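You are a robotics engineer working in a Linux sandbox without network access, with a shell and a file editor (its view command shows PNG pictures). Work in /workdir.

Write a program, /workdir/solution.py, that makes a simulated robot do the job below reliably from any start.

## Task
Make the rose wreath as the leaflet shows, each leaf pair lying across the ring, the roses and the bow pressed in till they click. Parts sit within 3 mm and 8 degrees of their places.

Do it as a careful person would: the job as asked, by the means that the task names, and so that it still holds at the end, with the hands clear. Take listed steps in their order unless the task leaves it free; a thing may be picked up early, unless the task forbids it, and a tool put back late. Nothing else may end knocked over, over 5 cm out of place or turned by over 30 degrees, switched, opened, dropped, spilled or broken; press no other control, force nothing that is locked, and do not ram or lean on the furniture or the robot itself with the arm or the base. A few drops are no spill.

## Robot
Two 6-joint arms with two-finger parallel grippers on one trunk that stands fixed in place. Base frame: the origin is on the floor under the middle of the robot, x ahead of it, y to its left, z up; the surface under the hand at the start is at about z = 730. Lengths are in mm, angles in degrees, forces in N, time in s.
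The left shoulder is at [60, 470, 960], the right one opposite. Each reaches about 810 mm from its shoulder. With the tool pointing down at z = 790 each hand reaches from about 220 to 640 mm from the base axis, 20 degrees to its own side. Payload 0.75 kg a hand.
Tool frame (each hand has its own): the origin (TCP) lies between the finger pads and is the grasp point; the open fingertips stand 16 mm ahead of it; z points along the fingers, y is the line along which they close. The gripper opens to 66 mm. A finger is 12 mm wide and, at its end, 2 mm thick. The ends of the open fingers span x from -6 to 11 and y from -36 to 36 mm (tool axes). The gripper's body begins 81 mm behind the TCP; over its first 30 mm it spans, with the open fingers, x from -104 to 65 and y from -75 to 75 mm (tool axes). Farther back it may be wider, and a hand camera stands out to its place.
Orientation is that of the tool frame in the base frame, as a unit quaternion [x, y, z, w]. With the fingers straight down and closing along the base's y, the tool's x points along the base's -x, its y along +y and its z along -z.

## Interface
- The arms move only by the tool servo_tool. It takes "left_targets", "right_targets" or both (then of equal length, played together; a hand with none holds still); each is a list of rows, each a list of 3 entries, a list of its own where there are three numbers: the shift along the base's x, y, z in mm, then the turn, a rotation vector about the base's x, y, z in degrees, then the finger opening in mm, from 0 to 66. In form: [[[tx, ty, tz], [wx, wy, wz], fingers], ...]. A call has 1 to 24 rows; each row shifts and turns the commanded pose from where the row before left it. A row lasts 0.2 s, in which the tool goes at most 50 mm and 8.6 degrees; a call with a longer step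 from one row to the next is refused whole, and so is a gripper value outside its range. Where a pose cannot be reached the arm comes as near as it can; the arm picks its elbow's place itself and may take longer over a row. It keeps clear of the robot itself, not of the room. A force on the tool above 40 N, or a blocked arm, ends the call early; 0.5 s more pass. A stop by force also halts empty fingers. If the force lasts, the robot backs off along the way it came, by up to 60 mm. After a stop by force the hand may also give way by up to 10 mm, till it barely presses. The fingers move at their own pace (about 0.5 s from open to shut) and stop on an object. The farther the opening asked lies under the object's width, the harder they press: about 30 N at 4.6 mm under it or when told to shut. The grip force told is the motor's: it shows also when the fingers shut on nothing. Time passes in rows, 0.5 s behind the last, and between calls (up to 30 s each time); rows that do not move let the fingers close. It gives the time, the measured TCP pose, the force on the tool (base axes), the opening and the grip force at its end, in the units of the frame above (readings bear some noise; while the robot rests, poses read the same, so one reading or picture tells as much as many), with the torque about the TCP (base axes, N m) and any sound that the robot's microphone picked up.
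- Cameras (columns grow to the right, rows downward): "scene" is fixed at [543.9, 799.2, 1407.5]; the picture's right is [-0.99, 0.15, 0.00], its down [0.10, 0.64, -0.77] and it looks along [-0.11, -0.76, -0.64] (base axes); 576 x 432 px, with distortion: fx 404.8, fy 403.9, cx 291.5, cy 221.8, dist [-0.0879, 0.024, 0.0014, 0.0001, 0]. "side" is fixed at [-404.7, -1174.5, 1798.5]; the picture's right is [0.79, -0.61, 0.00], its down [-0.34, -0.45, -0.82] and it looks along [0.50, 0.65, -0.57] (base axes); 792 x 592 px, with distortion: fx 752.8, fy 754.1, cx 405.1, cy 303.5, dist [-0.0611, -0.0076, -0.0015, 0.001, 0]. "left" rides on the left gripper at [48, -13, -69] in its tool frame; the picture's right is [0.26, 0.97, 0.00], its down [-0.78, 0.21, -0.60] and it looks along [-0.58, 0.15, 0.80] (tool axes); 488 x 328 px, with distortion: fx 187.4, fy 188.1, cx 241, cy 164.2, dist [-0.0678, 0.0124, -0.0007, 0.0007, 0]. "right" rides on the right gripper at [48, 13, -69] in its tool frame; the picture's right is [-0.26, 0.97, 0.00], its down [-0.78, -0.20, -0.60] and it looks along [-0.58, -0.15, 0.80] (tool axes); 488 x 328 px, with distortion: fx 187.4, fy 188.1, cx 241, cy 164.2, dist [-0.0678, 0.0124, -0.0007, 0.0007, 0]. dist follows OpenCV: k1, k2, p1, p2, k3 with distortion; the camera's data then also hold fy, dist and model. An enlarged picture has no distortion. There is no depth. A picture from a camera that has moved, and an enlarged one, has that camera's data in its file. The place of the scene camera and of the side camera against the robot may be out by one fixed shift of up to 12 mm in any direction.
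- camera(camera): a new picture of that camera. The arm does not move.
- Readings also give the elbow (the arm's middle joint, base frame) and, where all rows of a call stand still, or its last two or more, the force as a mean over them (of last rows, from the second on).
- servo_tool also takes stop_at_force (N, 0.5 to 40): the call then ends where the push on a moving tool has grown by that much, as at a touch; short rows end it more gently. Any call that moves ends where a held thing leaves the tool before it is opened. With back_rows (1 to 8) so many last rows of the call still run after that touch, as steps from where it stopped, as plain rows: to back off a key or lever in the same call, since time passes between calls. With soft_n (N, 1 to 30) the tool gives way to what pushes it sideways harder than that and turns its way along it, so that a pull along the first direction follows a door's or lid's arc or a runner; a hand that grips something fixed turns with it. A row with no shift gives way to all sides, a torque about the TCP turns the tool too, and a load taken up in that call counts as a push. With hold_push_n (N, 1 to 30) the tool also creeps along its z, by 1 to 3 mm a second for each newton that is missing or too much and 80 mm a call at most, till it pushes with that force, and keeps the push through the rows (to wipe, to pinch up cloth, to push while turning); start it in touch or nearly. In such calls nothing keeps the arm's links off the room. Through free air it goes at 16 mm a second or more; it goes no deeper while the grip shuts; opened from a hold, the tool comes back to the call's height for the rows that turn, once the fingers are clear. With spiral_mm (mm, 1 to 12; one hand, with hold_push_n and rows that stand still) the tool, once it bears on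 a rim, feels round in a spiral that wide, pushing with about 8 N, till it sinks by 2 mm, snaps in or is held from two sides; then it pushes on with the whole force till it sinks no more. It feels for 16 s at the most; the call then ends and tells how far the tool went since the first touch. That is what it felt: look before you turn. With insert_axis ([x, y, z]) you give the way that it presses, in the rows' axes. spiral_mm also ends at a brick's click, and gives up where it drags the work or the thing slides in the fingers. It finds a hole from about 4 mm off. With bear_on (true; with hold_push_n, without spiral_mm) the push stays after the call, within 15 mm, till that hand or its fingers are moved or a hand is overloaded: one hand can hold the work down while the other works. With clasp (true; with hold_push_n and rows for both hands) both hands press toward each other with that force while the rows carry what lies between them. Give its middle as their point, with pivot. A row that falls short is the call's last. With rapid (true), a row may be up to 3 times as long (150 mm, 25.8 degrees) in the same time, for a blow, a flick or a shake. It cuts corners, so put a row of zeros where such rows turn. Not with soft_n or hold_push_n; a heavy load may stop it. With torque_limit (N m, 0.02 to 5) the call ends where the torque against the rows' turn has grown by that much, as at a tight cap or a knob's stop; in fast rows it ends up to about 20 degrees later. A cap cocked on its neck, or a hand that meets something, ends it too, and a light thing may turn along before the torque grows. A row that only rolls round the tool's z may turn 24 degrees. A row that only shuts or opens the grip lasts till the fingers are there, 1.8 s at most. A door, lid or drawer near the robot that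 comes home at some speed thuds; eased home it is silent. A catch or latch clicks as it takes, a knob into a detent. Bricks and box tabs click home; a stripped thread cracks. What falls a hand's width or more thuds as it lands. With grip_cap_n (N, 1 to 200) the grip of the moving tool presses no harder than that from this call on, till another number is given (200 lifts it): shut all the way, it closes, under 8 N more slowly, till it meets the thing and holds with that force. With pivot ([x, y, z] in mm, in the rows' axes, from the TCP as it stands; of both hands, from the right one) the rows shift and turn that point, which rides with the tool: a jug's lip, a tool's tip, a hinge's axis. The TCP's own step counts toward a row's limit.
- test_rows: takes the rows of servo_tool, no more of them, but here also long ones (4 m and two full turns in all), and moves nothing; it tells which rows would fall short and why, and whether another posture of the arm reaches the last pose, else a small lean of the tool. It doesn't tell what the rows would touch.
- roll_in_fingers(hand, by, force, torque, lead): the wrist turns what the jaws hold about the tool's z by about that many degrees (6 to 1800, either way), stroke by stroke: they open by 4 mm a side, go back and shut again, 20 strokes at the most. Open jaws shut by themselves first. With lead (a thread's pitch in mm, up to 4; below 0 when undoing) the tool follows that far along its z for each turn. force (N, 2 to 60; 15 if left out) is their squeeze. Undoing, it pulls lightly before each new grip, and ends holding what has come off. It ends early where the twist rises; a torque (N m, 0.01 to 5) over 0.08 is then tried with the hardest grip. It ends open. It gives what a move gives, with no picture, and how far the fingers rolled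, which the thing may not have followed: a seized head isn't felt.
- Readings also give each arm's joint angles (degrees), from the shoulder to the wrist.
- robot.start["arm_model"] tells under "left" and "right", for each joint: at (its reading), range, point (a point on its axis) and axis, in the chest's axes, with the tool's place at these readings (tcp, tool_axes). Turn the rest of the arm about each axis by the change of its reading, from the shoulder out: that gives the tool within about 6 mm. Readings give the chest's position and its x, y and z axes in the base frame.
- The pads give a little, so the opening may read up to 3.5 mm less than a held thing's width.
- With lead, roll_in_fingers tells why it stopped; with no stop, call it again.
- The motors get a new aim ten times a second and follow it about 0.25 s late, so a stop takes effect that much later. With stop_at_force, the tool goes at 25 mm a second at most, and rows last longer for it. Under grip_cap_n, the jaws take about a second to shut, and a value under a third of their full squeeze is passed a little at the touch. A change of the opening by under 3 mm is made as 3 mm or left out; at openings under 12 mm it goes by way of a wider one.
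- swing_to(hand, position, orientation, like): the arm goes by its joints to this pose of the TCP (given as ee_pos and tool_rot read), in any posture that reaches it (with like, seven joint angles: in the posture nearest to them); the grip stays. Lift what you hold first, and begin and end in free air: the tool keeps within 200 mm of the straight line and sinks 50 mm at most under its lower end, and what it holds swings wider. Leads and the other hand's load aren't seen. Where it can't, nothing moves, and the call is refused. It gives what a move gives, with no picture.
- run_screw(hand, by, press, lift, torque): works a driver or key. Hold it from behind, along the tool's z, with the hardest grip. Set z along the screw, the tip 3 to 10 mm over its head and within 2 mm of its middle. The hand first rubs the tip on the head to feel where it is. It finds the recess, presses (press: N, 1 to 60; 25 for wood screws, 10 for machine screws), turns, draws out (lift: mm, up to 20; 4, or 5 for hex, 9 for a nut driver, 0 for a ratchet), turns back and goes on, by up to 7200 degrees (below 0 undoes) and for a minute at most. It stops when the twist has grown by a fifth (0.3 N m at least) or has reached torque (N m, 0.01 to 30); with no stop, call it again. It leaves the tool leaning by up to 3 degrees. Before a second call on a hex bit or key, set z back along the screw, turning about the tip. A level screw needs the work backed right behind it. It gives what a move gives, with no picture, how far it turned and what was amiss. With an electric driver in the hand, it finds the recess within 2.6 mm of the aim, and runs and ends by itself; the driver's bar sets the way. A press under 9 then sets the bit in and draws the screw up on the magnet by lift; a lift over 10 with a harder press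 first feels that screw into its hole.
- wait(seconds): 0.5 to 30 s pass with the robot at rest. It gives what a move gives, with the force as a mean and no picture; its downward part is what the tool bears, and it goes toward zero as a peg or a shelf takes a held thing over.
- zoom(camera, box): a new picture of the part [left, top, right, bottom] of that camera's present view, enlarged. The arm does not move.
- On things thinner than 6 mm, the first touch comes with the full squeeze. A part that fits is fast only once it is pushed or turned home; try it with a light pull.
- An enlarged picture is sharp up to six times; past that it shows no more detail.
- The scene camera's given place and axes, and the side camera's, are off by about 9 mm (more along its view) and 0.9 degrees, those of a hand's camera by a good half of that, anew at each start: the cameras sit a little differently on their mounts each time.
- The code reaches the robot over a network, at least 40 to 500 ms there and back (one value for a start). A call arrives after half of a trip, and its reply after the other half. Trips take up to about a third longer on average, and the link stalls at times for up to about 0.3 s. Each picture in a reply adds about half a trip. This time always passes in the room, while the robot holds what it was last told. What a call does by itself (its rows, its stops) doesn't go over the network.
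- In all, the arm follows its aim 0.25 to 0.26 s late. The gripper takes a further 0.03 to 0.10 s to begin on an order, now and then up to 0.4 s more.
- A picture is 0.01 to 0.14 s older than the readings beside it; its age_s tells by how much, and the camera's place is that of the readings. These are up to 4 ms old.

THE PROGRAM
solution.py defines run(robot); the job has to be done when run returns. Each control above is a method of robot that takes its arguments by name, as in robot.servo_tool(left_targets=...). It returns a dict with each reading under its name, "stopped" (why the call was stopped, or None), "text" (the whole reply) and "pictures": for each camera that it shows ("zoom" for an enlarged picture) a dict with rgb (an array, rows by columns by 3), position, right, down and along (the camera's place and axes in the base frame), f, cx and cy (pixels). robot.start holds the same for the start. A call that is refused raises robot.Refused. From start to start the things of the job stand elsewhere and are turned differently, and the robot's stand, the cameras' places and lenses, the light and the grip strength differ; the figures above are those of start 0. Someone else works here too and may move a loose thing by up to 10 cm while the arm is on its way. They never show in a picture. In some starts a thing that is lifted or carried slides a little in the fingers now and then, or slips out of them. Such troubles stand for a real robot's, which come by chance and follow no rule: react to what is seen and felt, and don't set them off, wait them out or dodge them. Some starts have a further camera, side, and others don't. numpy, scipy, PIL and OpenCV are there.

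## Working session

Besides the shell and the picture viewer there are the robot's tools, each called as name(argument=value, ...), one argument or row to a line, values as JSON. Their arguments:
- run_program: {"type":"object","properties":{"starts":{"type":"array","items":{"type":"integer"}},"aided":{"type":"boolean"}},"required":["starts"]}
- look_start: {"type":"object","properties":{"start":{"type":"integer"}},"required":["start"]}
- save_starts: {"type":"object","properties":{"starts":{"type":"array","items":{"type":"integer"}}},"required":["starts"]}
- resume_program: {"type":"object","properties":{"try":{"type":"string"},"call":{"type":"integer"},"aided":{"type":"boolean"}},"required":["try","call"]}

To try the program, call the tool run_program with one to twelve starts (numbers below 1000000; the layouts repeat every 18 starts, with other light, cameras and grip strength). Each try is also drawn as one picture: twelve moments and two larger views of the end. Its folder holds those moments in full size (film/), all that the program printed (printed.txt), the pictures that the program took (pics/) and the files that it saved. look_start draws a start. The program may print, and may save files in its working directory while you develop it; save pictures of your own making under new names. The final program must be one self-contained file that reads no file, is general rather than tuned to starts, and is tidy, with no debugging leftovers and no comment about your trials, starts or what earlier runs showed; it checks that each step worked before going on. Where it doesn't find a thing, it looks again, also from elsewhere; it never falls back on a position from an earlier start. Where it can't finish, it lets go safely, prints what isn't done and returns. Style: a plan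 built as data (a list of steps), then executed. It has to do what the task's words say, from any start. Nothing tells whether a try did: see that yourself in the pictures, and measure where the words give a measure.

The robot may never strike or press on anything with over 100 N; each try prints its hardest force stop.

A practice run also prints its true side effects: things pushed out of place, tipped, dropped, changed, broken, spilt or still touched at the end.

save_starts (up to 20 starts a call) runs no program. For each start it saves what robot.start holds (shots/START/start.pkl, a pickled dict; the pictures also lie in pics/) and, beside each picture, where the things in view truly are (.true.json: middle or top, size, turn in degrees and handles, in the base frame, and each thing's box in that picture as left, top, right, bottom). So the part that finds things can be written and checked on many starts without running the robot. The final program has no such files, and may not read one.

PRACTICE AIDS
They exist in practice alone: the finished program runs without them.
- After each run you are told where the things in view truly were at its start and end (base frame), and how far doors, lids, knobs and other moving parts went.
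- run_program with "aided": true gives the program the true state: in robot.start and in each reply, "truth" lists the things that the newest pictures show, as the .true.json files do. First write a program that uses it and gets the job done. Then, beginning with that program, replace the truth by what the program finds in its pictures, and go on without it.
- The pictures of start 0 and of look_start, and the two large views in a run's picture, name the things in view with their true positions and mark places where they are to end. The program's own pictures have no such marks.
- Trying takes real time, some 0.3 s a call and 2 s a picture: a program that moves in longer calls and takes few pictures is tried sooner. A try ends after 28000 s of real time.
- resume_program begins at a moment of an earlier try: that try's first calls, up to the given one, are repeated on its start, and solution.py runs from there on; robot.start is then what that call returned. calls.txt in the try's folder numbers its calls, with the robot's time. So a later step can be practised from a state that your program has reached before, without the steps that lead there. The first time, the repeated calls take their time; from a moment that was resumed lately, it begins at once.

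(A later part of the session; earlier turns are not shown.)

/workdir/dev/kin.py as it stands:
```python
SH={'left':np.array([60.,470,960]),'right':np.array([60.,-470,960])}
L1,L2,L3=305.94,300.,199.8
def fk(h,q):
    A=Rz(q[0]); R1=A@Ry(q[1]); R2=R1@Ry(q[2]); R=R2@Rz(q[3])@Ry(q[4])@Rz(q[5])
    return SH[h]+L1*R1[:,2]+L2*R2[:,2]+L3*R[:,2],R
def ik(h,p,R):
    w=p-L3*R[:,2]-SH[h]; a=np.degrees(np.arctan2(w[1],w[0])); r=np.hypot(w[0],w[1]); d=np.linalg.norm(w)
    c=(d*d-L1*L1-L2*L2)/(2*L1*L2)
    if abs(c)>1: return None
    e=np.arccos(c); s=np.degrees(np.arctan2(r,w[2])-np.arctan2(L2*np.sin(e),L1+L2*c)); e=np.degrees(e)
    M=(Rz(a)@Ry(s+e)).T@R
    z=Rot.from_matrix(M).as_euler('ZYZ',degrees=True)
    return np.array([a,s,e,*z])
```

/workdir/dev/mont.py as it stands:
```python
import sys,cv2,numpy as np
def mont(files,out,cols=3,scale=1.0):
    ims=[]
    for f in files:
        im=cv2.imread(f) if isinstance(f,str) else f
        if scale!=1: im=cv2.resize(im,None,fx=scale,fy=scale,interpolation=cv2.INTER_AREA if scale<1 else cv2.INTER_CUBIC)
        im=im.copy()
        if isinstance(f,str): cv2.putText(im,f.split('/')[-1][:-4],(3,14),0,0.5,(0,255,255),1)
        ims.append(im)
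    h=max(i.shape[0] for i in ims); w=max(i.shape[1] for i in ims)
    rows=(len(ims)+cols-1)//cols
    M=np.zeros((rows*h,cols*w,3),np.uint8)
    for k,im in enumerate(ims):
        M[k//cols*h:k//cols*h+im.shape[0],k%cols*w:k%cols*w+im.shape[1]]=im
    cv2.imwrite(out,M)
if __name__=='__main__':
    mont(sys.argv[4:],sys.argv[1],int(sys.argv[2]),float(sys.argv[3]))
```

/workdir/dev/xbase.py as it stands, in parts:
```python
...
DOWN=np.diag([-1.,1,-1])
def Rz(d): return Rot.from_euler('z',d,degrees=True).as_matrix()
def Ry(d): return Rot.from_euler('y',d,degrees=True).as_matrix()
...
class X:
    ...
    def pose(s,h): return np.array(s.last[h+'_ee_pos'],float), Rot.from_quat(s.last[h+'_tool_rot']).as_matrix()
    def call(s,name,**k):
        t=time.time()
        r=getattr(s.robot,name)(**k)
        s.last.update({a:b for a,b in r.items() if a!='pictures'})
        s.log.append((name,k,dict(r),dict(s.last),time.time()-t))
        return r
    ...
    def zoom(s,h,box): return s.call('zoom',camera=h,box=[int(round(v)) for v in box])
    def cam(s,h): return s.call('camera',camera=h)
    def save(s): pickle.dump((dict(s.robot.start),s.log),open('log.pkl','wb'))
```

run_program(
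  starts=[0],
)

```text
start 0: the program ran to its end; ended at 125 s after 150 calls; force stops 0; side effects: none; picture: runs/004_start0/film.png
truly, at the start (base frame, mm): leaf pair middle [381.0, -189.0, 745.0], turned 33.0 degrees; leaf pair middle [593.0, -223.0, 752.0], turned 122.0 degrees; leaf pair middle [473.0, -225.0, 755.0], turned -90.0 degrees; leaf pair middle [535.0, -225.0, 755.0], turned -90.0 degrees; leaf pair middle [378.0, -376.0, 752.0], turned 96.0 degrees; leaf pair middle [496.0, -418.0, 746.0], turned -13.0 degrees; leaf pair middle [548.0, -360.0, 752.0], turned 12.0 degrees; ribbon bow middle [541.0, 198.0, 747.0], turned 152.0 degrees; pink rose middle [364.0, 355.0, 759.0], turned -90.0 degrees; red rose middle [578.0, 372.0, 756.0], turned -16.0 degrees; pink rose middle [499.0, 444.0, 750.0], turned -116.0 degrees; pink rose middle [364.0, 275.0, 759.0], turned -90.0 degrees; red rose middle [401.0, 448.0, 750.0], turned 36.0 degrees; pink rose middle [578.0, 276.0, 756.0], turned 130.0 degrees; wreath ring middle [483.0, 0.0, 744.0], turned -90.0 degrees; wreath project board middle [464.0, 0.0, 741.0], turned -90.0 degrees
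truly, at the end (base frame, mm): leaf pair middle [381.0, -189.0, 745.0], turned 33.0 degrees; leaf pair middle [593.0, -223.0, 752.0], turned 122.0 degrees; leaf pair middle [473.0, -225.0, 755.0], turned -90.0 degrees; leaf pair middle [535.0, -225.0, 755.0], turned -90.0 degrees; leaf pair middle [378.0, -376.0, 752.0], turned 96.0 degrees; leaf pair middle [496.0, -418.0, 746.0], turned -13.0 degrees; leaf pair middle [548.0, -360.0, 752.0], turned 12.0 degrees; ribbon bow middle [541.0, 198.0, 747.0], turned 152.0 degrees; pink rose middle [364.0, 355.0, 759.0], turned -90.0 degrees; red rose middle [578.0, 372.0, 756.0], turned -16.0 degrees; pink rose middle [499.0, 444.0, 750.0], turned -116.0 degrees; pink rose middle [364.0, 275.0, 759.0], turned -90.0 degrees; red rose middle [401.0, 448.0, 750.0], turned 36.0 degrees; pink rose middle [578.0, 276.0, 756.0], turned 130.0 degrees; wreath ring middle [483.0, 0.0, 744.0], turned -90.0 degrees; wreath project board middle [464.0, 0.0, 741.0], turned -90.0 degrees
r [-3.1 -3.7 -5.3] [0.1 1.6 0.2] F [0.2, 0.8, 0.0] g 66.0 None [] 0.3s
J 5 1.2 [-0.46 -0.04  0.9   2.05  0.12 -0.32]
right t 114.6 cmd [450.  -0. 850.] err [-3.9 -5.  -6.1] [-0.2  1.8 -0.2] F [-2.7, -3.7, -0.7] g 66.0 None [] 0.3s
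J 5 0.8 [-0.42 -0.09  1.05  1.75  0.37 -0.2 ]
right t 115.3 cmd [450.  -0. 850.] err [-3.6 -4.7 -5.9] [-0.3  1.6  0.2] F [-0.7, -0.8, 0.7] g 66.0 None [] 0.2s
J 5 0.4 [-0.42 -0.04  0.92  1.74  0.41 -0.94]
right t 116.1 cmd [450.  -0. 850.] err [-4.  -4.4 -5.9] [-0.2  1.8  0.6] F [-2.3, -1.8, -0.1] g 66.0 None [] 0.2s
J 5 -0.0 [-0.48 -0.01  0.85  2.22  0.52 -2.06]
right t 116.8 cmd [450.  -0. 850.] err [-4.2 -4.2 -5.9] [-0.2  1.9  0.5] F [-0.4, -0.4, 0.3] g 66.0 None [] 0.5s
J 5 -0.4 [-0.47 -0.01  0.84  2.29  0.53 -2.35]
right t 117.6 cmd [450.  -0. 850.] err [-3.4 -3.8 -5.4] [0.  1.5 0.2] F [1.9, 1.1, 0.5] g 66.0 None [] 0.2s
J 5 -0.8 [-0.41 -0.08  0.98  1.9   0.08 -2.23]
right t 118.4 cmd [450.  -0. 850.] err [-3.3 -3.8 -5.4] [ 0.1  1.6 -0.1] F [1.3, 1.9, 0.1] g 66.0 None [] 0.2s
J 5 -1.2 [-0.43 -0.06  0.94  1.94  0.11 -2.37]
right t 119.1 cmd [450.  -0. 850.] err [-3.9 -4.7 -5.2] [-0.4  1.9  0.4] F [-3.6, -4.1, -0.9] g 66.0 None [] 0.3s
J 5 -1.6 [-0.47  0.    0.61  2.01  0.94 -3.33]
right t 119.9 cmd [450.  -0. 850.] err [-2.9 -4.5 -4.7] [-0.3  1.5  0.2] F [-1.2, -0.9, 1.5] g 66.0 None [] 0.2s
J 5 -2.0 [-0.45 -0.07  0.75  1.68  0.51 -3.38]
right t 120.7 cmd [450.  -0. 850.] err [-3.1 -4.2 -4.6] [-0.2  1.6  0.1] F [0.5, 1.2, -0.3] g 66.0 None [] 0.2s
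J 5 -2.4 [-0.43 -0.07  0.73  1.77  0.51 -3.73]
right t 121.4 cmd [450.  -0. 850.] err [-2.6 -3.9 -4.7] [-0.2  1.4  0.5] F [2.0, 2.7, 0.4] g 66.0 None [] 0.2s
J 5 -2.0 [-0.44 -0.    0.66  1.7   0.42 -3.7 ]
right t 122.2 cmd [450.  -0. 850.] err [-3.2 -3.4 -4.5] [-0.2  1.4  0.8] F [0.7, 0.1, -1.0] g 66.0 None [] 0.2s
J 5 -1.6 [-0.44 -0.02  0.65  2.04  0.44 -3.79]
right t 122.9 cmd [450.  -0. 850.] err [-3.3 -3.4 -4.6] [-0.2  1.4  1. ] F [1.2, 0.8, 0.0] g 66.0 None [] 0.2s
J 5 -1.2 [-0.46 -0.04  0.73  2.15  0.36 -3.72]
right t 123.7 cmd [450.  -0. 850.] err [-3.4 -3.4 -4.6] [-0.2  1.3  1.2] F [-0.1, 0.9, 0.2] g 66.0 None [] 0.4s
J 5 -0.8 [-0.43 -0.06  0.76  2.06  0.34 -3.37]
right t 124.4 cmd [450.  -0. 850.] err [-3.3 -3.5 -4.7] [-0.2  1.6  0.7] F [0.7, 0.4, 0.7] g 66.0 None [] 0.2s
J 5 -0.4 [-0.44  0.04  0.55  2.06  0.61 -2.45]
right t 125.2 cmd [450.  -0. 850.] err [-3.3 -3.5 -4.8] [-0.3  1.5  1. ] F [1.7, 1.5, 0.6] g 66.0 None [] 0.2s
J 5 -0.0 [-0.44  0.04  0.56  2.06  0.6  -2.45]
```

```bash
cd /workdir; d=$(ls -d runs/* | tail -1); grep -v '^right t' $d/printed.txt
```

```text
left t 1.8 cmd [330. 330. 950.] err [-0.1 -2.2  2.5] [-0.2  0.2  0. ] F [3.3, -1.7, 0.3] g 66.0 None [] 0.5s
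[50.3650109  53.83281362 57.56824212 -0.22368962 43.59960765  0.4928042 ]
wait [-0.26 -0.56  1.03  1.66  0.34 -1.19]
wait [-0.26 -0.51  0.92  1.66  0.4  -1.19]
wait [-0.26 -0.52  0.94  1.59  0.28 -1.16]
wait [-0.25 -0.54  0.96  1.59  0.28 -1.15]
J 0 0.2 [-0.3  -0.31  0.5   1.98  0.93 -1.77]
J 0 0.4 [-0.21 -0.23  0.33  1.88  0.66 -1.63]
J 0 0.6 [-0.02 -0.16  0.23  1.99  0.66 -1.76]
J 0 0.8 [ 0.29 -0.18  0.33  1.67  0.51 -1.53]
J 0 1.0 [ 0.33 -0.12  0.18  1.78  0.8  -1.55]
J 0 1.2 [ 0.55 -0.14  0.27  1.73  0.73 -1.57]
J 0 1.0 [ 0.57 -0.15  0.29  1.72  0.71 -1.54]
J 0 0.8 [ 0.56 -0.17  0.39  1.92  0.59 -1.83]
J 0 0.6 [ 0.45 -0.16  0.43  2.18  0.33 -1.99]
J 0 0.4 [ 0.29 -0.13  0.79  1.83  0.1  -1.9 ]
J 0 0.2 [ 0.11 -0.18  0.91  1.89  0.06 -1.96]
J 0 0.0 [-0.16 -0.13  0.79  1.97  0.19 -1.8 ]
J 0 -0.2 [-0.39 -0.18  0.99  2.05 -0.04 -2.08]
J 0 -0.4 [-0.41 -0.14  0.93  1.7   0.33 -1.74]
J 0 -0.6 [-0.66 -0.17  0.98  1.56  0.25 -1.65]
J 0 -0.8 [-1.   -0.22  1.07  2.06  0.34 -1.86]
J 0 -1.0 [-1.16 -0.19  0.95  2.09  0.33 -2.03]
J 0 -1.2 [-1.26 -0.19  1.02  1.81  0.08 -1.76]
J 0 -1.0 [-1.3  -0.12  0.88  1.88  0.29 -1.79]
J 0 -0.8 [-1.32 -0.13  0.91  1.75  0.02 -1.68]
J 0 -0.6 [-1.24 -0.11  0.86  2.09  0.08 -1.91]
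J 0 -0.4 [-1.04 -0.16  0.97  1.82  0.2  -1.81]
J 0 -0.2 [-0.75 -0.16  1.    1.71  0.2  -1.67]
J 0 0.0 [-0.61 -0.06  0.8   1.69  0.39 -1.51]
J 1 0.2 [-0.61 -0.09  0.91  1.76  0.05 -1.72]
J 1 0.4 [-0.59 -0.13  0.96  1.82  0.4  -1.83]
J 1 0.6 [-0.62 -0.03  1.02  1.93  0.1  -1.93]
J 1 0.8 [-0.59  0.12  1.02  1.92 -0.04 -1.9 ]
J 1 1.0 [-0.56  0.16  1.04  1.81 -0.23 -1.7 ]
J 1 1.2 [-0.58  0.59  1.19  1.96  0.04 -1.71]
J 1 1.0 [-0.56  0.64  1.06  1.94  0.37 -1.67]
J 1 0.8 [-0.58  0.66  1.    2.02  0.41 -2.  ]
J 1 0.6 [-0.56  0.65  1.01  2.    0.15 -1.87]
J 1 0.4 [-0.57  0.67  0.97  2.07  0.28 -1.91]
J 1 0.2 [-0.6   0.7   0.85  1.96  0.42 -1.99]
J 1 0.0 [-0.59  0.66  0.9   1.81  0.46 -1.89]
J 1 -0.2 [-0.57  0.68  0.72  1.76  0.89 -1.78]
J 1 -0.4 [-0.59  0.63  0.75  1.85  0.76 -1.85]
J 1 -0.6 [-0.56  0.5   0.72  1.92  0.49 -1.81]
J 1 -0.8 [-0.54  0.48  0.7   1.91  0.53 -1.79]
J 1 -1.0 [-0.57  0.4   0.67  1.98  0.75 -1.85]
J 1 -1.2 [-0.55 -0.17  0.58  1.71  0.45 -1.62]
J 1 -1.0 [-0.52 -0.21  0.9   1.64  0.08 -1.55]
J 1 -0.8 [-0.52 -0.25  0.98  2.05  0.04 -1.94]
J 1 -0.6 [-0.53 -0.3   1.08  1.92  0.29 -1.98]
J 1 -0.4 [-0.53 -0.23  0.92  2.    0.23 -2.02]
J 1 -0.2 [-0.52 -0.25  0.99  1.86 -0.02 -1.94]
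J 1 0.0 [-0.49 -0.27  1.03  1.77  0.1  -1.86]
J 2 0.2 [-0.49 -0.26  1.04  1.78  0.34 -1.97]
J 2 0.4 [-0.51 -0.29  1.09  1.93  0.02 -1.98]
J 2 0.6 [-0.52 -0.26  1.39  1.93 -0.06 -1.99]
J 2 0.8 [-0.52 -0.2   1.38  1.89  0.16 -1.91]
J 2 1.0 [-0.47 -0.22  1.54  1.71  0.07 -1.76]
J 2 1.2 [-0.49 -0.22  1.93  1.79  0.03 -1.83]
J 2 1.0 [-0.48 -0.27  2.06  1.75  0.23 -1.74]
J 2 0.8 [-0.53 -0.29  1.97  2.02  0.4  -2.06]
J 2 0.6 [-0.51 -0.23  1.86  1.99  0.2  -1.91]
J 2 0.4 [-0.55 -0.23  1.38  2.2   0.62 -2.22]
J 2 0.2 [-0.51 -0.31  1.42  2.16  0.4  -2.06]
J 2 0.0 [-0.51 -0.29  1.33  2.16  0.47 -2.05]
J 2 -0.2 [-0.48 -0.18  0.72  1.75  0.32 -1.84]
J 2 -0.4 [-0.49 -0.26  0.93  1.76  0.21 -1.85]
J 2 -0.6 [-0.49 -0.23  0.57  1.9   0.48 -1.92]
J 2 -0.8 [-0.53 -0.17 -0.01  2.09  0.68 -2.11]
J 2 -1.0 [-0.53 -0.2   0.04  2.09  0.66 -2.11]
J 2 -1.2 [-0.45 -0.13 -0.23  1.98  0.61 -1.71]
J 2 -1.0 [-0.51 -0.15 -0.19  2.2   0.28 -1.95]
J 2 -0.8 [-0.48 -0.19 -0.08  1.64  0.16 -1.7 ]
J 2 -0.6 [-0.54 -0.2  -0.    1.79  0.17 -2.  ]
J 2 -0.4 [-0.5  -0.09  0.13  1.74  0.21 -1.9 ]
J 2 -0.2 [-0.52 -0.19  0.45  1.82  0.09 -1.96]
J 2 0.0 [-0.49 -0.14  0.49  1.72  0.14 -1.87]
J 3 0.4 [-0.49 -0.16  0.51  2.25  0.58 -1.86]
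J 3 0.8 [-0.48 -0.2   0.62  2.51  0.41 -1.9 ]
J 3 1.2 [-0.47 -0.08  0.41  2.85  0.62 -1.81]
J 3 1.6 [-0.48 -0.12  0.46  3.31  0.58 -1.94]
J 3 2.0 [-0.51 -0.1   0.51  3.88  0.42 -1.92]
J 3 2.4 [-0.49 -0.12  0.7   4.3   0.1  -2.05]
J 3 2.0 [-0.46 -0.1   0.64  3.69  0.32 -1.66]
J 3 1.6 [-0.48 -0.12  0.76  3.31  0.12 -1.58]
J 3 1.2 [-0.48 -0.08  0.66  3.15  0.37 -1.74]
J 3 0.8 [-0.48 -0.14  0.82  3.18  0.29 -1.88]
J 3 0.4 [-0.48 -0.1   0.8   2.59  0.24 -1.95]
J 3 0.0 [-0.49 -0.12  0.83  2.59  0.23 -1.96]
J 3 -0.4 [-0.42 -0.    0.6   1.85  0.47 -1.83]
J 3 -0.8 [-0.49 -0.12  0.8   1.43  0.34 -2.03]
J 3 -1.2 [-0.5  -0.13  0.84  1.43  0.31 -2.04]
J 3 -1.6 [-0.49 -0.06  0.74  0.81  0.33 -2.05]
J 3 -2.0 [-0.47 -0.1   0.88  0.17  0.19 -1.97]
J 3 -2.4 [-0.43 -0.07  0.82 -0.    0.26 -1.83]
J 3 -2.0 [-0.43 -0.04  0.77  0.    0.28 -1.83]
J 3 -1.6 [-0.44 -0.04  0.78  0.32  0.29 -1.87]
J 3 -1.2 [-0.45 -0.06  0.81  0.66  0.28 -1.96]
J 3 -0.8 [-0.46 -0.05  0.79  0.98  0.31 -2.  ]
J 3 -0.4 [-0.44 -0.05  0.81  1.25  0.3  -1.88]
J 3 -0.0 [-0.44 -0.14  0.98  1.63  0.34 -1.93]
J 4 0.4 [-0.46 -0.09  0.89  2.16  0.43 -2.05]
J 4 0.8 [-0.48 -0.1   0.92  2.29  0.91 -2.19]
J 4 1.2 [-0.45 -0.05  0.82  1.72  1.14 -1.94]
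J 4 1.6 [-0.48 -0.08  0.87  1.91  1.45 -2.03]
J 4 2.0 [-0.45 -0.08  0.9   1.8   1.82 -1.93]
J 4 2.4 [-0.49 -0.03  0.82  1.88  2.24 -2.06]
J 4 2.0 [-0.46 -0.11  0.99  1.78  2.3  -1.97]
J 4 1.6 [-0.46 -0.05  0.85  1.99  1.92 -1.99]
J 4 1.2 [-0.46 -0.04  0.86  1.99  1.9  -1.99]
J 4 0.8 [-0.46 -0.02  0.8   2.04  1.78 -1.91]
J 4 0.4 [-0.45 -0.04  0.84  1.84  1.06 -1.9 ]
J 4 0.0 [-0.46 -0.03  0.79  1.97  0.79 -1.88]
J 4 -0.4 [-0.46 -0.07  0.88  2.14  0.44 -1.99]
J 4 -0.8 [-0.44 -0.1   0.96  1.91 -0.29 -1.9 ]
J 4 -1.2 [-0.43 -0.04  0.8   2.13 -0.3  -1.81]
J 4 -1.6 [-0.47 -0.03  0.74  2.04 -0.84 -2.01]
J 4 -2.0 [-0.48 -0.08  0.86  2.12 -1.32 -1.96]
J 4 -2.4 [-0.47 -0.01  0.81  1.91 -2.04 -1.94]
J 4 -2.0 [-0.44 -0.04  0.81  2.12 -1.84 -1.88]
J 4 -1.6 [-0.42  0.04  0.67  2.05 -1.27 -1.76]
J 4 -1.2 [-0.43 -0.04  0.85  1.74 -1.1  -1.79]
J 4 -0.8 [-0.48 -0.01  0.79  2.05 -0.91 -2.02]
J 4 -0.4 [-0.45 -0.    0.84  1.92 -0.54 -1.86]
J 4 0.0 [-0.47 -0.08  0.92  1.99 -0.17 -1.97]
J 5 0.4 [-0.45 -0.02  0.79  1.89  0.05 -1.88]
J 5 0.8 [-0.46 -0.05  0.88  1.97 -0.06 -1.68]
J 5 1.2 [-0.46 -0.05  0.88  1.89 -0.02 -0.63]
J 5 1.6 [-0.44 -0.05  0.9   1.83 -0.03 -0.43]
J 5 2.0 [-0.43 -0.01  0.79  1.81  0.13 -0.14]
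J 5 2.4 [-0.44 -0.04  0.87  1.92  0.04 -0.07]
J 5 2.0 [-0.44 -0.04  0.9   1.96  0.11  0.02]
J 5 1.6 [-0.46 -0.05  0.9   1.97  0.11 -0.  ]
J 5 1.2 [-0.46 -0.04  0.9   2.05  0.12 -0.32]
J 5 0.8 [-0.42 -0.09  1.05  1.75  0.37 -0.2 ]
J 5 0.4 [-0.42 -0.04  0.92  1.74  0.41 -0.94]
J 5 -0.0 [-0.48 -0.01  0.85  2.22  0.52 -2.06]
J 5 -0.4 [-0.47 -0.01  0.84  2.29  0.53 -2.35]
J 5 -0.8 [-0.41 -0.08  0.98  1.9   0.08 -2.23]
J 5 -1.2 [-0.43 -0.06  0.94  1.94  0.11 -2.37]
J 5 -1.6 [-0.47  0.    0.61  2.01  0.94 -3.33]
J 5 -2.0 [-0.45 -0.07  0.75  1.68  0.51 -3.38]
J 5 -2.4 [-0.43 -0.07  0.73  1.77  0.51 -3.73]
J 5 -2.0 [-0.44 -0.    0.66  1.7   0.42 -3.7 ]
J 5 -1.6 [-0.44 -0.02  0.65  2.04  0.44 -3.79]
J 5 -1.2 [-0.46 -0.04  0.73  2.15  0.36 -3.72]
J 5 -0.8 [-0.43 -0.06  0.76  2.06  0.34 -3.37]
J 5 -0.4 [-0.44  0.04  0.55  2.06  0.61 -2.45]
J 5 -0.0 [-0.44  0.04  0.56  2.06  0.6  -2.45]
```

```bash
cd /workdir; python3 - <<'E'
import pickle,numpy as np
st,log=pickle.load(open('/workdir/runs/004_start0/log.pkl','rb'))
for n,k,r,last,t in log[:80]:
    print(r['time_s'],r['right_joint angles'],r['right_ee_pos'],r['right_tool_rot'],r['right_ft_force'],r['right_elbow'])
E
grep '^right t' runs/004_start0/printed.txt | head -3
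```

```text
1.8 [60.7, 17.5, 0.0, 67.4, 0.1, 96.0, 60.2] [276.5, -84.1, 1054.8] [-0.004, 1.0, -0.007, -0.004] [1.2, 3.0, 2.6] [132.0, -342.0, 1227.9]
4.0 [50.1, 41.9, 0.0, 70.1, 1.3, 44.2, -0.6] [444.8, -5.0, 848.7] [-0.414, 0.887, 0.095, 0.183] [-4.8, -4.0, 1.0] [217.0, -281.9, 1143.9]
6.5 [50.1, 42.1, 0.0, 69.8, 1.4, 44.0, -0.8] [445.7, -3.2, 849.0] [-0.413, 0.886, 0.097, 0.186] [-4.6, -4.5, 1.9] [217.0, -282.1, 1142.9]
9.1 [50.1, 42.1, 0.0, 69.7, 1.4, 44.0, -0.8] [445.9, -3.0, 849.1] [-0.413, 0.886, 0.097, 0.186] [-3.4, -3.2, 1.0] [217.0, -282.1, 1142.9]
11.6 [50.1, 42.1, 0.0, 69.6, 1.4, 44.0, -0.8] [446.2, -2.9, 849.2] [-0.413, 0.886, 0.097, 0.187] [-3.6, -2.8, 0.7] [217.0, -282.1, 1142.9]
14.2 [50.1, 42.2, 0.0, 69.6, 1.4, 44.0, -0.8] [446.1, -2.9, 849.3] [-0.413, 0.886, 0.097, 0.187] [-2.2, -3.4, 1.0] [218.1, -281.9, 1142.0]
14.9 [50.1, 42.4, 0.0, 69.1, 1.7, 44.7, -1.2] [445.6, -2.7, 848.8] [-0.416, 0.885, 0.097, 0.183] [-4.7, -5.3, 1.4] [218.0, -280.9, 1141.0]
15.7 [50.1, 42.4, 0.0, 69.0, 1.7, 44.4, -1.2] [446.1, -1.1, 849.4] [-0.416, 0.885, 0.098, 0.186] [-1.5, -0.2, 2.0] [218.0, -280.9, 1141.0]
16.5 [50.4, 42.4, 0.0, 69.0, 1.7, 44.3, -1.2] [444.6, 0.7, 849.4] [-0.418, 0.884, 0.099, 0.186] [0.7, 0.9, 1.5] [216.9, -279.9, 1141.0]
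17.2 [50.6, 42.4, 0.0, 69.0, 1.5, 44.2, -1.1] [442.6, 2.3, 849.1] [-0.42, 0.883, 0.098, 0.187] [1.2, -0.5, 0.6] [216.0, -278.8, 1141.0]
18.0 [50.7, 42.5, 0.0, 69.1, 1.5, 44.3, -1.2] [441.9, 2.5, 849.0] [-0.42, 0.883, 0.098, 0.185] [0.0, -0.9, 0.8] [216.0, -278.8, 1141.0]
18.8 [50.9, 42.5, 0.0, 69.0, 1.5, 44.4, -1.2] [440.1, 3.7, 848.8] [-0.422, 0.882, 0.098, 0.185] [-0.3, -2.1, 1.3] [214.8, -279.0, 1140.9]
19.5 [50.9, 42.5, 0.0, 69.1, 1.5, 44.4, -1.2] [439.9, 3.8, 848.7] [-0.422, 0.882, 0.098, 0.185] [-0.2, -0.8, 1.7] [214.8, -279.0, 1140.9]
20.3 [50.9, 42.5, 0.0, 69.1, 1.7, 44.4, -1.4] [439.6, 4.0, 848.6] [-0.423, 0.881, 0.099, 0.185] [-1.2, -1.0, 0.5] [214.8, -279.0, 1140.9]
21.0 [50.8, 42.5, 0.0, 69.1, 1.9, 44.1, -1.5] [440.4, 4.1, 848.6] [-0.422, 0.881, 0.101, 0.186] [1.0, 1.5, 0.5] [216.1, -279.0, 1141.0]
21.8 [50.7, 42.5, 0.0, 69.5, 1.6, 43.8, -1.5] [441.6, 1.6, 846.3] [-0.422, 0.882, 0.098, 0.186] [2.1, 2.1, 0.4] [216.1, -279.0, 1141.0]
22.6 [50.5, 42.5, 0.0, 69.6, 1.6, 43.8, -1.5] [442.8, 0.2, 846.2] [-0.421, 0.883, 0.098, 0.186] [0.9, 1.3, 1.6] [216.9, -280.1, 1141.0]
23.3 [50.2, 42.5, 0.0, 69.6, 1.9, 43.8, -1.5] [444.8, -1.4, 846.1] [-0.417, 0.884, 0.098, 0.185] [0.7, 2.5, 1.0] [217.9, -281.0, 1140.9]
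24.1 [50.0, 42.5, 0.0, 69.7, 1.8, 43.7, -1.6] [446.5, -3.0, 845.8] [-0.417, 0.884, 0.098, 0.186] [0.7, 0.3, 0.2] [219.1, -281.0, 1141.0]
24.8 [49.9, 42.5, 0.0, 69.7, 1.5, 44.0, -1.4] [446.7, -4.4, 845.2] [-0.416, 0.885, 0.095, 0.184] [-2.3, -2.1, 0.4] [219.1, -281.0, 1141.0]
25.6 [49.7, 42.5, 0.0, 69.7, 1.5, 44.0, -1.4] [449.0, -6.3, 845.3] [-0.414, 0.886, 0.094, 0.185] [-1.3, -0.9, -0.2] [220.0, -281.9, 1141.1]
26.3 [49.4, 42.5, 0.0, 69.7, 1.8, 44.2, -1.4] [450.4, -8.3, 845.1] [-0.411, 0.888, 0.096, 0.183] [-1.7, -3.3, 0.0] [221.0, -282.9, 1141.1]
27.1 [49.2, 42.5, 0.0, 69.7, 1.7, 44.0, -1.4] [452.0, -8.9, 845.6] [-0.411, 0.888, 0.096, 0.184] [-1.7, -2.1, -0.1] [221.0, -282.9, 1141.1]
27.9 [49.1, 42.5, 0.0, 69.7, 1.7, 43.9, -1.4] [453.6, -9.7, 845.5] [-0.409, 0.888, 0.095, 0.186] [0.3, 1.1, 0.5] [221.9, -284.0, 1141.2]
28.6 [49.1, 42.5, 0.0, 69.7, 1.6, 43.9, -1.3] [453.8, -9.9, 845.4] [-0.409, 0.889, 0.095, 0.185] [-0.8, -1.0, -0.2] [221.9, -284.0, 1141.2]
29.4 [49.1, 42.5, 0.0, 69.7, 1.6, 43.7, -1.3] [454.6, -9.7, 845.6] [-0.408, 0.888, 0.095, 0.187] [1.4, 1.6, -0.6] [221.9, -284.0, 1141.2]
30.2 [49.1, 42.5, 0.0, 69.7, 2.0, 43.7, -1.5] [453.4, -8.6, 845.7] [-0.409, 0.888, 0.097, 0.186] [0.7, 0.7, -0.3] [221.0, -283.9, 1141.1]
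30.9 [49.3, 42.5, 0.0, 69.7, 1.8, 43.9, -1.5] [451.7, -8.3, 845.3] [-0.411, 0.887, 0.095, 0.185] [-0.6, -1.7, 0.0] [221.1, -282.9, 1140.8]
31.7 [49.6, 42.5, 0.0, 69.7, 1.6, 43.9, -1.3] [449.5, -6.6, 845.2] [-0.413, 0.887, 0.095, 0.185] [0.6, 0.3, 0.3] [220.0, -282.0, 1140.9]
32.5 [49.8, 42.5, 0.0, 69.7, 1.5, 43.9, -1.1] [448.5, -5.5, 845.1] [-0.413, 0.887, 0.095, 0.184] [1.2, 1.3, 0.2] [219.0, -282.1, 1141.0]
33.2 [49.8, 42.5, 0.0, 69.7, 1.5, 43.7, -1.2] [448.8, -5.0, 845.2] [-0.414, 0.886, 0.096, 0.186] [-0.6, -0.3, 0.7] [219.0, -282.1, 1141.0]
34.0 [49.8, 42.5, 0.0, 69.7, 1.6, 44.1, -1.4] [447.6, -5.7, 844.8] [-0.415, 0.886, 0.095, 0.183] [-2.0, -3.2, 1.1] [219.0, -282.1, 1141.0]
34.8 [49.8, 42.7, 0.0, 69.6, 1.6, 43.9, -1.4] [448.0, -5.4, 843.8] [-0.415, 0.886, 0.096, 0.184] [-1.5, -3.0, 1.5] [220.0, -281.1, 1140.0]
35.6 [49.8, 42.8, 0.0, 69.6, 1.7, 43.7, -1.4] [447.9, -5.1, 842.5] [-0.415, 0.886, 0.096, 0.184] [0.1, -0.7, 1.3] [220.0, -281.1, 1140.0]
36.4 [49.8, 42.9, 0.0, 69.7, 1.7, 43.5, -1.4] [448.1, -4.8, 842.1] [-0.414, 0.886, 0.096, 0.185] [1.1, 0.4, 1.4] [220.0, -281.0, 1139.0]
37.2 [49.8, 43.3, 0.0, 69.8, 1.8, 43.8, -1.4] [446.3, -6.6, 836.3] [-0.414, 0.888, 0.094, 0.178] [-2.8, -3.2, 0.2] [221.0, -280.1, 1138.0]
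37.9 [49.8, 43.3, 0.0, 69.7, 1.8, 44.2, -1.4] [445.9, -6.9, 836.1] [-0.414, 0.888, 0.093, 0.176] [-4.0, -4.9, 1.0] [221.0, -279.9, 1137.0]
38.7 [49.8, 43.3, 0.0, 69.7, 1.8, 44.2, -1.5] [446.0, -6.8, 836.2] [-0.416, 0.887, 0.093, 0.176] [-3.1, -3.7, 0.6] [221.0, -279.9, 1137.0]
39.4 [49.8, 43.3, 0.0, 69.6, 1.9, 43.9, -1.5] [446.4, -6.1, 836.6] [-0.415, 0.887, 0.094, 0.178] [1.0, 1.2, -0.3] [221.0, -279.9, 1137.0]
40.2 [49.8, 43.3, 0.0, 69.6, 1.9, 44.0, -1.5] [446.2, -6.2, 836.5] [-0.415, 0.887, 0.094, 0.177] [0.3, -0.8, -0.7] [221.0, -279.9, 1137.0]
41.0 [49.8, 43.3, 0.0, 69.6, 1.6, 44.0, -1.4] [446.7, -6.5, 836.7] [-0.416, 0.887, 0.093, 0.177] [0.6, 0.4, 0.0] [221.0, -279.9, 1137.0]
41.7 [49.8, 43.3, 0.0, 69.6, 1.5, 44.1, -1.3] [446.7, -6.9, 836.8] [-0.416, 0.887, 0.092, 0.177] [-0.2, -1.0, -1.1] [221.1, -280.0, 1138.0]
42.5 [49.8, 43.3, 0.0, 69.6, 1.5, 44.4, -1.3] [446.3, -7.2, 837.1] [-0.416, 0.888, 0.091, 0.175] [-1.0, -1.8, -2.8] [221.1, -280.0, 1138.0]
43.3 [49.8, 43.3, 0.0, 69.5, 1.5, 44.4, -1.3] [446.5, -6.9, 837.6] [-0.416, 0.888, 0.092, 0.176] [0.4, 0.0, -1.6] [221.1, -280.0, 1138.0]
44.0 [49.8, 43.1, 0.0, 69.5, 1.7, 44.1, -1.3] [447.0, -5.6, 839.5] [-0.415, 0.887, 0.094, 0.179] [4.6, 4.8, -0.9] [220.0, -280.0, 1137.9]
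44.8 [49.8, 43.1, 0.0, 69.5, 1.7, 44.1, -1.3] [446.9, -5.5, 839.8] [-0.415, 0.887, 0.094, 0.179] [1.5, 1.9, -2.9] [220.0, -280.0, 1137.9]
45.6 [49.8, 43.0, 0.0, 69.5, 1.7, 44.4, -1.3] [446.7, -5.8, 840.6] [-0.415, 0.887, 0.094, 0.178] [1.6, 1.4, -2.7] [220.1, -280.0, 1138.9]
46.3 [49.8, 42.4, 0.0, 69.5, 1.5, 43.9, -1.2] [448.7, -4.2, 847.5] [-0.414, 0.886, 0.096, 0.186] [4.3, 5.5, -1.8] [219.0, -282.1, 1140.8]
47.1 [49.8, 42.4, 0.0, 69.7, 1.5, 43.6, -1.2] [448.4, -4.4, 846.5] [-0.414, 0.886, 0.096, 0.187] [5.0, 4.5, -0.2] [219.0, -282.1, 1140.8]
47.8 [49.8, 42.4, 0.0, 69.7, 1.9, 43.6, -1.6] [447.5, -3.9, 846.5] [-0.415, 0.885, 0.098, 0.186] [3.5, 2.6, -2.4] [218.9, -281.8, 1141.9]
48.6 [49.8, 42.4, 0.0, 69.8, 1.8, 44.0, -1.6] [447.0, -5.1, 846.0] [-0.416, 0.885, 0.096, 0.184] [-2.6, -2.5, -0.7] [218.9, -281.8, 1141.9]
49.4 [49.8, 42.4, 0.0, 69.7, 1.7, 43.9, -1.5] [447.4, -4.3, 846.3] [-0.416, 0.885, 0.097, 0.185] [2.9, 2.0, -0.5] [218.9, -281.8, 1141.9]
50.1 [49.8, 42.4, 0.0, 69.7, 1.6, 43.7, -1.5] [447.9, -4.1, 846.5] [-0.416, 0.885, 0.097, 0.187] [1.3, 2.3, -0.1] [218.9, -281.8, 1141.9]
51.0 [49.8, 42.4, 0.0, 69.8, 1.6, 43.8, -1.5] [447.5, -4.5, 846.2] [-0.416, 0.885, 0.096, 0.186] [-1.5, -0.6, 0.8] [218.9, -281.8, 1141.9]
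51.8 [49.8, 42.4, 0.0, 69.8, 1.6, 44.0, -1.5] [446.9, -5.1, 845.7] [-0.417, 0.885, 0.095, 0.184] [-0.6, -1.4, 1.2] [218.9, -281.8, 1141.9]
52.6 [49.8, 42.4, 0.0, 69.8, 1.6, 43.7, -1.5] [447.4, -4.4, 846.2] [-0.416, 0.885, 0.097, 0.186] [2.1, 1.4, 0.1] [219.0, -281.9, 1140.9]
53.4 [49.9, 42.4, 0.0, 70.1, 1.7, 43.7, -1.5] [446.6, -5.5, 844.1] [-0.416, 0.885, 0.096, 0.184] [0.6, 1.0, 1.0] [219.0, -281.9, 1140.9]
54.2 [49.9, 42.4, 0.0, 70.2, 1.7, 43.7, -1.5] [446.1, -6.1, 843.2] [-0.416, 0.886, 0.095, 0.182] [0.9, 1.8, -0.1] [219.0, -281.9, 1140.9]
54.9 [49.9, 42.4, 0.0, 70.3, 1.7, 43.7, -1.5] [445.7, -6.4, 842.6] [-0.416, 0.886, 0.094, 0.182] [0.9, 1.1, 0.4] [219.0, -281.9, 1140.9]
55.7 [49.9, 42.4, 0.0, 70.7, 1.7, 43.7, -1.5] [444.5, -7.9, 840.2] [-0.416, 0.886, 0.093, 0.179] [0.9, 1.0, 0.4] [219.0, -281.9, 1140.9]
56.5 [49.9, 42.4, 0.0, 70.7, 1.7, 43.9, -1.5] [443.7, -8.8, 839.7] [-0.416, 0.887, 0.092, 0.177] [-1.4, -0.9, -0.2] [219.0, -281.9, 1140.9]
57.3 [49.9, 42.4, 0.0, 70.6, 1.7, 44.2, -1.5] [443.6, -8.8, 840.2] [-0.417, 0.887, 0.093, 0.176] [-0.8, -2.3, 0.8] [219.0, -281.9, 1140.9]
58.1 [49.9, 42.4, 0.0, 70.6, 1.8, 43.8, -1.5] [444.2, -7.8, 840.6] [-0.416, 0.887, 0.094, 0.178] [-3.1, -2.7, 0.1] [219.0, -281.9, 1140.9]
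58.9 [49.9, 42.4, 0.0, 70.1, 1.8, 44.3, -1.5] [444.9, -6.9, 843.0] [-0.417, 0.886, 0.095, 0.178] [-3.0, -4.4, -0.7] [219.0, -281.9, 1140.9]
59.6 [49.9, 42.4, 0.0, 70.0, 1.9, 44.2, -1.5] [445.1, -6.2, 843.9] [-0.416, 0.886, 0.096, 0.18] [-3.7, -3.9, 0.0] [219.0, -281.9, 1140.9]
60.4 [49.9, 42.4, 0.0, 69.9, 1.9, 44.2, -1.5] [445.2, -6.0, 844.1] [-0.416, 0.886, 0.096, 0.18] [-3.4, -3.1, 0.7] [219.0, -281.9, 1140.9]
61.2 [49.9, 42.4, 0.0, 69.6, 1.7, 43.8, -1.5] [447.9, -3.9, 846.9] [-0.416, 0.885, 0.096, 0.186] [-1.1, -2.9, 0.0] [219.0, -281.9, 1140.9]
62.0 [49.9, 42.4, 0.0, 69.5, 1.7, 44.0, -1.5] [447.6, -4.3, 846.7] [-0.416, 0.885, 0.096, 0.186] [-2.2, -3.2, 0.5] [219.0, -281.9, 1140.9]
62.8 [49.9, 42.4, 0.0, 69.3, 1.8, 44.2, -1.5] [447.9, -3.4, 848.2] [-0.416, 0.885, 0.097, 0.186] [-4.0, -3.3, 0.0] [219.0, -281.9, 1140.9]
63.5 [49.9, 42.4, 0.0, 68.8, 1.8, 44.3, -1.5] [449.3, -1.7, 850.9] [-0.416, 0.884, 0.099, 0.188] [-4.0, -4.5, -0.2] [219.0, -281.9, 1140.9]
64.3 [49.9, 42.4, 0.0, 68.8, 1.8, 44.4, -1.5] [449.2, -1.8, 850.9] [-0.416, 0.884, 0.099, 0.188] [-3.8, -5.0, 0.6] [219.0, -281.9, 1140.9]
65.0 [49.9, 42.4, 0.0, 68.6, 1.9, 44.2, -1.5] [449.7, -0.4, 852.0] [-0.414, 0.885, 0.1, 0.19] [-3.9, -3.8, 0.2] [219.0, -281.9, 1140.9]
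65.8 [49.9, 42.5, 0.0, 68.6, 1.9, 43.9, -1.5] [450.4, 0.2, 852.5] [-0.414, 0.884, 0.102, 0.192] [1.4, 2.0, 0.8] [219.0, -281.9, 1140.9]
66.6 [49.9, 42.5, 0.0, 68.6, 1.5, 43.9, -1.4] [451.1, -0.5, 852.4] [-0.415, 0.884, 0.099, 0.194] [-0.5, -1.2, 0.0] [219.0, -281.9, 1140.9]
67.4 [49.9, 42.5, 0.0, 68.7, 1.5, 43.9, -1.4] [451.0, -1.0, 851.9] [-0.416, 0.883, 0.099, 0.193] [1.2, 1.4, 0.5] [219.0, -281.9, 1140.9]
68.1 [49.9, 42.5, 0.0, 69.0, 1.5, 43.8, -1.4] [450.2, -1.6, 849.9] [-0.416, 0.884, 0.098, 0.191] [1.3, 1.7, 0.3] [219.0, -281.9, 1140.9]
68.9 [49.9, 42.5, 0.0, 69.1, 1.5, 43.8, -1.4] [449.5, -2.4, 849.1] [-0.416, 0.884, 0.098, 0.19] [1.9, 2.1, 1.1] [219.2, -280.9, 1140.8]
69.7 [49.9, 42.5, 0.0, 69.2, 1.5, 43.8, -1.4] [449.1, -2.7, 848.2] [-0.416, 0.884, 0.097, 0.189] [1.2, 1.7, 0.4] [219.2, -280.9, 1140.8]
70.4 [49.9, 42.5, 0.0, 69.2, 2.0, 44.2, -1.4] [447.2, -3.0, 847.7] [-0.414, 0.886, 0.099, 0.184] [-1.0, 0.0, 0.8] [219.2, -280.9, 1140.8]
71.2 [49.9, 42.5, 0.0, 69.2, 2.3, 44.2, -1.4] [446.7, -2.5, 847.7] [-0.413, 0.886, 0.101, 0.184] [0.4, 0.1, 0.4] [219.2, -280.9, 1140.8]
right t 4.0 cmd [450.   0. 850.] err [-5.2 -5.  -1.3] [-0.3  1.5  0.3] F [-4.8, -4.0, 1.0] g 66.0 None [] 0.6s
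right t 14.9 cmd [448.4   1.4 850. ] err [-2.8 -4.1 -1.2] [-0.1  1.6  0.4] F [-4.7, -5.3, 1.4] g 66.0 None [] 0.3s
right t 15.7 cmd [446.7   2.7 850. ] err [-0.6 -3.8 -0.6] [0.1 1.3 0.2] F [-1.5, -0.2, 2.0] g 66.0 None [] 0.2s
```

```bash
cd /workdir; cat > dev/xmove.py <<'E'
LIM=np.array([[-175,175],[-90,80],[12,160],[-170,170],[8,122],[-170,170]])
def okq(q): return q is not None and np.all(q>LIM[:,0]) and np.all(q<LIM[:,1])
def tool(az,tilt): return Rz(az)@Ry(-tilt)@DOWN
def jgo(s,h,p,R,g=None,**kw):
    p0,R0=s.cmd[h]; q0=ik(h,p0,R0); q1=ik(h,np.array(p,float),R)
    if g is not None: s.g[h]=g
    n=1
    while True:
        P=[fk(h,q0+(q1-q0)*i/n) for i in range(n+1)]
        rows=[[list(b[0]-a[0]),list(Rot.from_matrix(b[1]@a[1].T).as_rotvec(degrees=True)),s.g[h]] for a,b in zip(P,P[1:])]
        if max(max(np.linalg.norm(r[0])/45,np.linalg.norm(r[1])/8.3) for r in rows)<1: break
        n+=1
    while rows:
        r=s.call('servo_tool',**{h+'_targets':rows[:24]},**kw); rows=rows[24:]
        if r['stopped']: print('STOPPED',r['stopped'])
    s.cmd[h]=(np.array(p,float),R)
    q,Q=s.pose(h)
    print(h,'t',r['time_s'],'cmd',np.round(p,1),'err',(q-p).round(1),Rot.from_matrix(Q@R.T).as_rotvec(degrees=True).round(1),'dq',(ik(h,q,Q)-q1).round(1),'g',r[h+'_grip_width'])
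    return r
def proj(pic,P):
    d=np.array(P,float)-pic['position']; z=d@pic['along']
    return np.array([pic['cx']+pic['f']*(d@pic['right'])/z,pic['cy']+pic['f']*(d@pic['down'])/z]),z
E
cat dev/xbase.py dev/kin.py dev/xmove.py > solution.py; cat >> solution.py <<'E'
import cv2
def look(x,h,c,kind,size):
    pic=x.cam(h)['pictures'][h]
    uv,z=proj(pic,c); im=pic['rgb'].astype(float); r,g,b=im[...,0],im[...,1],im[...,2]
    m={'leaf':(g>1.1*r)&(g>1.4*b)&(g>25),'rose':(r>1.45*g)&(b>0.8*g)&(r>40),'bow':(r>2.2*b)&(g>1.8*b)&(r>50)}[kind]
    Y,Xx=np.nonzero(m); w=size*187/z/2
    for k in range(4):
        s=np.hypot(Xx-uv[0],Y-uv[1])<w*1.1
        if s.sum()>10: uv=np.array([(Xx[s].min()+Xx[s].max())/2,(Y[s].min()+Y[s].max())/2])
    x.zoom(h,[uv[0]-w,uv[1]-w,uv[0]+w,uv[1]+w])
    if kind!='rose':
        x.zoom(h,[uv[0]-w/2,uv[1]-w/2,uv[0]+w/2,uv[1]+w/2])
def run(robot):
    x=X(robot)
    jgo(x,'left',[330,330,950],DOWN); jgo(x,'right',[330,-330,950],DOWN)
    for h,c,kind,size in (('right',[496,-418,748],'leaf',90),('left',[401,448,752],'rose',56),('left',[499,444,752],'rose',56),('left',[541,198,750],'bow',80)):
        c=np.array(c,float)
        for az,tilt in [(-150,40),(-120,10),(-90,42),(-60,20),(-30,42),(0,-25),(0,0),(0,45),(30,20),(60,42),(90,-25),(90,10),(120,42),(150,25)]:
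            R=tool(az,tilt); p=c-R@[-20,0,45]
            if p[2]<795: p[2]=795
            if not okq(ik(h,p,R)) or not okq(ik(h,p+[0,0,60],R)) or p[0]>620: print('skip',az,tilt); continue
            jgo(x,h,x.cmd[h][0]+[0,0,60],x.cmd[h][1]) if x.cmd[h][0][2]<850 else None
            jgo(x,h,p+[0,0,60],R); jgo(x,h,p,R)
            look(x,h,c,kind,size)
    x.save()
E
```

```text
(no output)
```

run_program(
  starts=[0],
  aided=true,
)

```text
start 0: the program crashed; ended at 12 s after 12 calls; force stops 0; side effects: none; picture: runs/005_start0/film.png
truly, at the start (base frame, mm): leaf pair middle [381.0, -189.0, 745.0], turned 33.0 degrees; leaf pair middle [593.0, -223.0, 752.0], turned 122.0 degrees; leaf pair middle [473.0, -225.0, 755.0], turned -90.0 degrees; leaf pair middle [535.0, -225.0, 755.0], turned -90.0 degrees; leaf pair middle [378.0, -376.0, 752.0], turned 96.0 degrees; leaf pair middle [496.0, -418.0, 746.0], turned -13.0 degrees; leaf pair middle [548.0, -360.0, 752.0], turned 12.0 degrees; ribbon bow middle [541.0, 198.0, 747.0], turned 152.0 degrees; pink rose middle [364.0, 355.0, 759.0], turned -90.0 degrees; red rose middle [578.0, 372.0, 756.0], turned -16.0 degrees; pink rose middle [499.0, 444.0, 750.0], turned -116.0 degrees; pink rose middle [364.0, 275.0, 759.0], turned -90.0 degrees; red rose middle [401.0, 448.0, 750.0], turned 36.0 degrees; pink rose middle [578.0, 276.0, 756.0], turned 130.0 degrees; wreath ring middle [483.0, 0.0, 744.0], turned -90.0 degrees; wreath project board middle [464.0, 0.0, 741.0], turned -90.0 degrees
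truly, at the end (base frame, mm): leaf pair middle [381.0, -189.0, 745.0], turned 33.0 degrees; leaf pair middle [593.0, -223.0, 752.0], turned 122.0 degrees; leaf pair middle [473.0, -225.0, 755.0], turned -90.0 degrees; leaf pair middle [535.0, -225.0, 755.0], turned -90.0 degrees; leaf pair middle [378.0, -376.0, 752.0], turned 96.0 degrees; leaf pair middle [496.0, -418.0, 746.0], turned -13.0 degrees; leaf pair middle [548.0, -360.0, 752.0], turned 12.0 degrees; ribbon bow middle [541.0, 198.0, 747.0], turned 152.0 degrees; pink rose middle [364.0, 355.0, 759.0], turned -90.0 degrees; red rose middle [578.0, 372.0, 756.0], turned -16.0 degrees; pink rose middle [499.0, 444.0, 750.0], turned -116.0 degrees; pink rose middle [364.0, 275.0, 759.0], turned -90.0 degrees; red rose middle [401.0, 448.0, 750.0], turned 36.0 degrees; pink rose middle [578.0, 276.0, 756.0], turned 130.0 degrees; pink t-shirt middle [776.0, -409.0, 762.0], its own corners (two of the hem, then the upper outer ends) [[855.0, -404.0, 731.0], [783.0, -413.0, 731.0], [727.0, -311.0, 731.0], [831.0, -486.0, 731.0]], the middle of its top edge [692.0, -387.0, 735.0], 21% lying open; wreath ring middle [483.0, 0.0, 744.0], turned -90.0 degrees
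left t 1.6 cmd [330 330 950] err [ 0.1 -2.8  1.5] [-0.5  0.2  0. ] dq [-0.1  0.1 -0.5 -0.6  0.3  0.1] g 66.0
right t 3.6 cmd [ 330 -330  950] err [-0.8  2.2  4.7] [ 0.3  0.6 -0.1] dq [ 0.1 -0.1 -0.9  0.6  1.3 -0. ] g 66.0
skip -150 40
right t 7.2 cmd [ 509.8 -394.2  855. ] err [-6.2  1.1  2.6] [-1.1  0.8  0.8] dq [ 0.7 -0.6  0.7 -0.9  1.   0.1] g 66.0
right t 8.2 cmd [ 509.8 -394.2  795. ] err [-2.2  1.7  6.3] [-1.2 -0.1  0.5] dq [ 0.8 -0.8  0.2 -1.2  0.9  0.8] g 66.0
right t 9.4 cmd [ 509.8 -394.2  855. ] err [-7.4 -0.3 -9.9] [-1.8  1.7  0.4] dq [ 0.7  1.   0.7 -1.4  0.5  1. ] g 66.0
right t 11.2 cmd [ 496. -373.  855.] err [-5.  -1.7  2.2] [-0.5  0.1  0.1] dq [ 0.2 -0.9  1.4 -0.3  0.   0.4] g 66.0
right t 12.1 cmd [ 496. -373.  795.] err [-3.4 -1.3  5.6] [-0.5  0.   0.5] dq [ 0.2 -1.2  1.4 -0.5  0.1 -0. ] g 66.0
Traceback (most recent call last):
  File "solution.py", line 93, in run
    look(x,h,c,kind,size)
    ~~~~^^^^^^^^^^^^^^^^^
  File "solution.py", line 79, in look
    x.zoom(h,[uv[0]-w,uv[1]-w,uv[0]+w,uv[1]+w])
    ~~~~~~^^^^^^^^^^^^^^^^^^^^^^^^^^^^^^^^^^^^^
  File "solution.py", line 32, in zoom
    def zoom(s,h,box): return s.call('zoom',camera=h,box=[int(round(v)) for v in box])
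                              ~~~~~~^^^^^^^^^^^^^^^^^^^^^^^^^^^^^^^^^^^^^^^^^^^^^^^^^^
  File "solution.py", line 15, in call
    r=getattr(s.robot,name)(**k)
Refused: -7 is not a number from 0 to 328
```

```bash
cd /workdir; d=$(ls -d runs/* | tail -1); cat $d/printed.txt | awk 'NR%3==0' ; ls $d/pics/*zoom.png | wc -l; python3 dev/mont.py pics/m.png 4 1 $(ls $d/pics/*zoom.png | head -20)
```

```text
skip -150 40
right t 9.4 cmd [ 509.8 -394.2  855. ] err [-7.4 -0.3 -9.9] [-1.8  1.7  0.4] dq [ 0.7  1.   0.7 -1.4  0.5  1. ] g 66.0
Traceback (most recent call last):
Refused: -7 is not a number from 0 to 328
2
```

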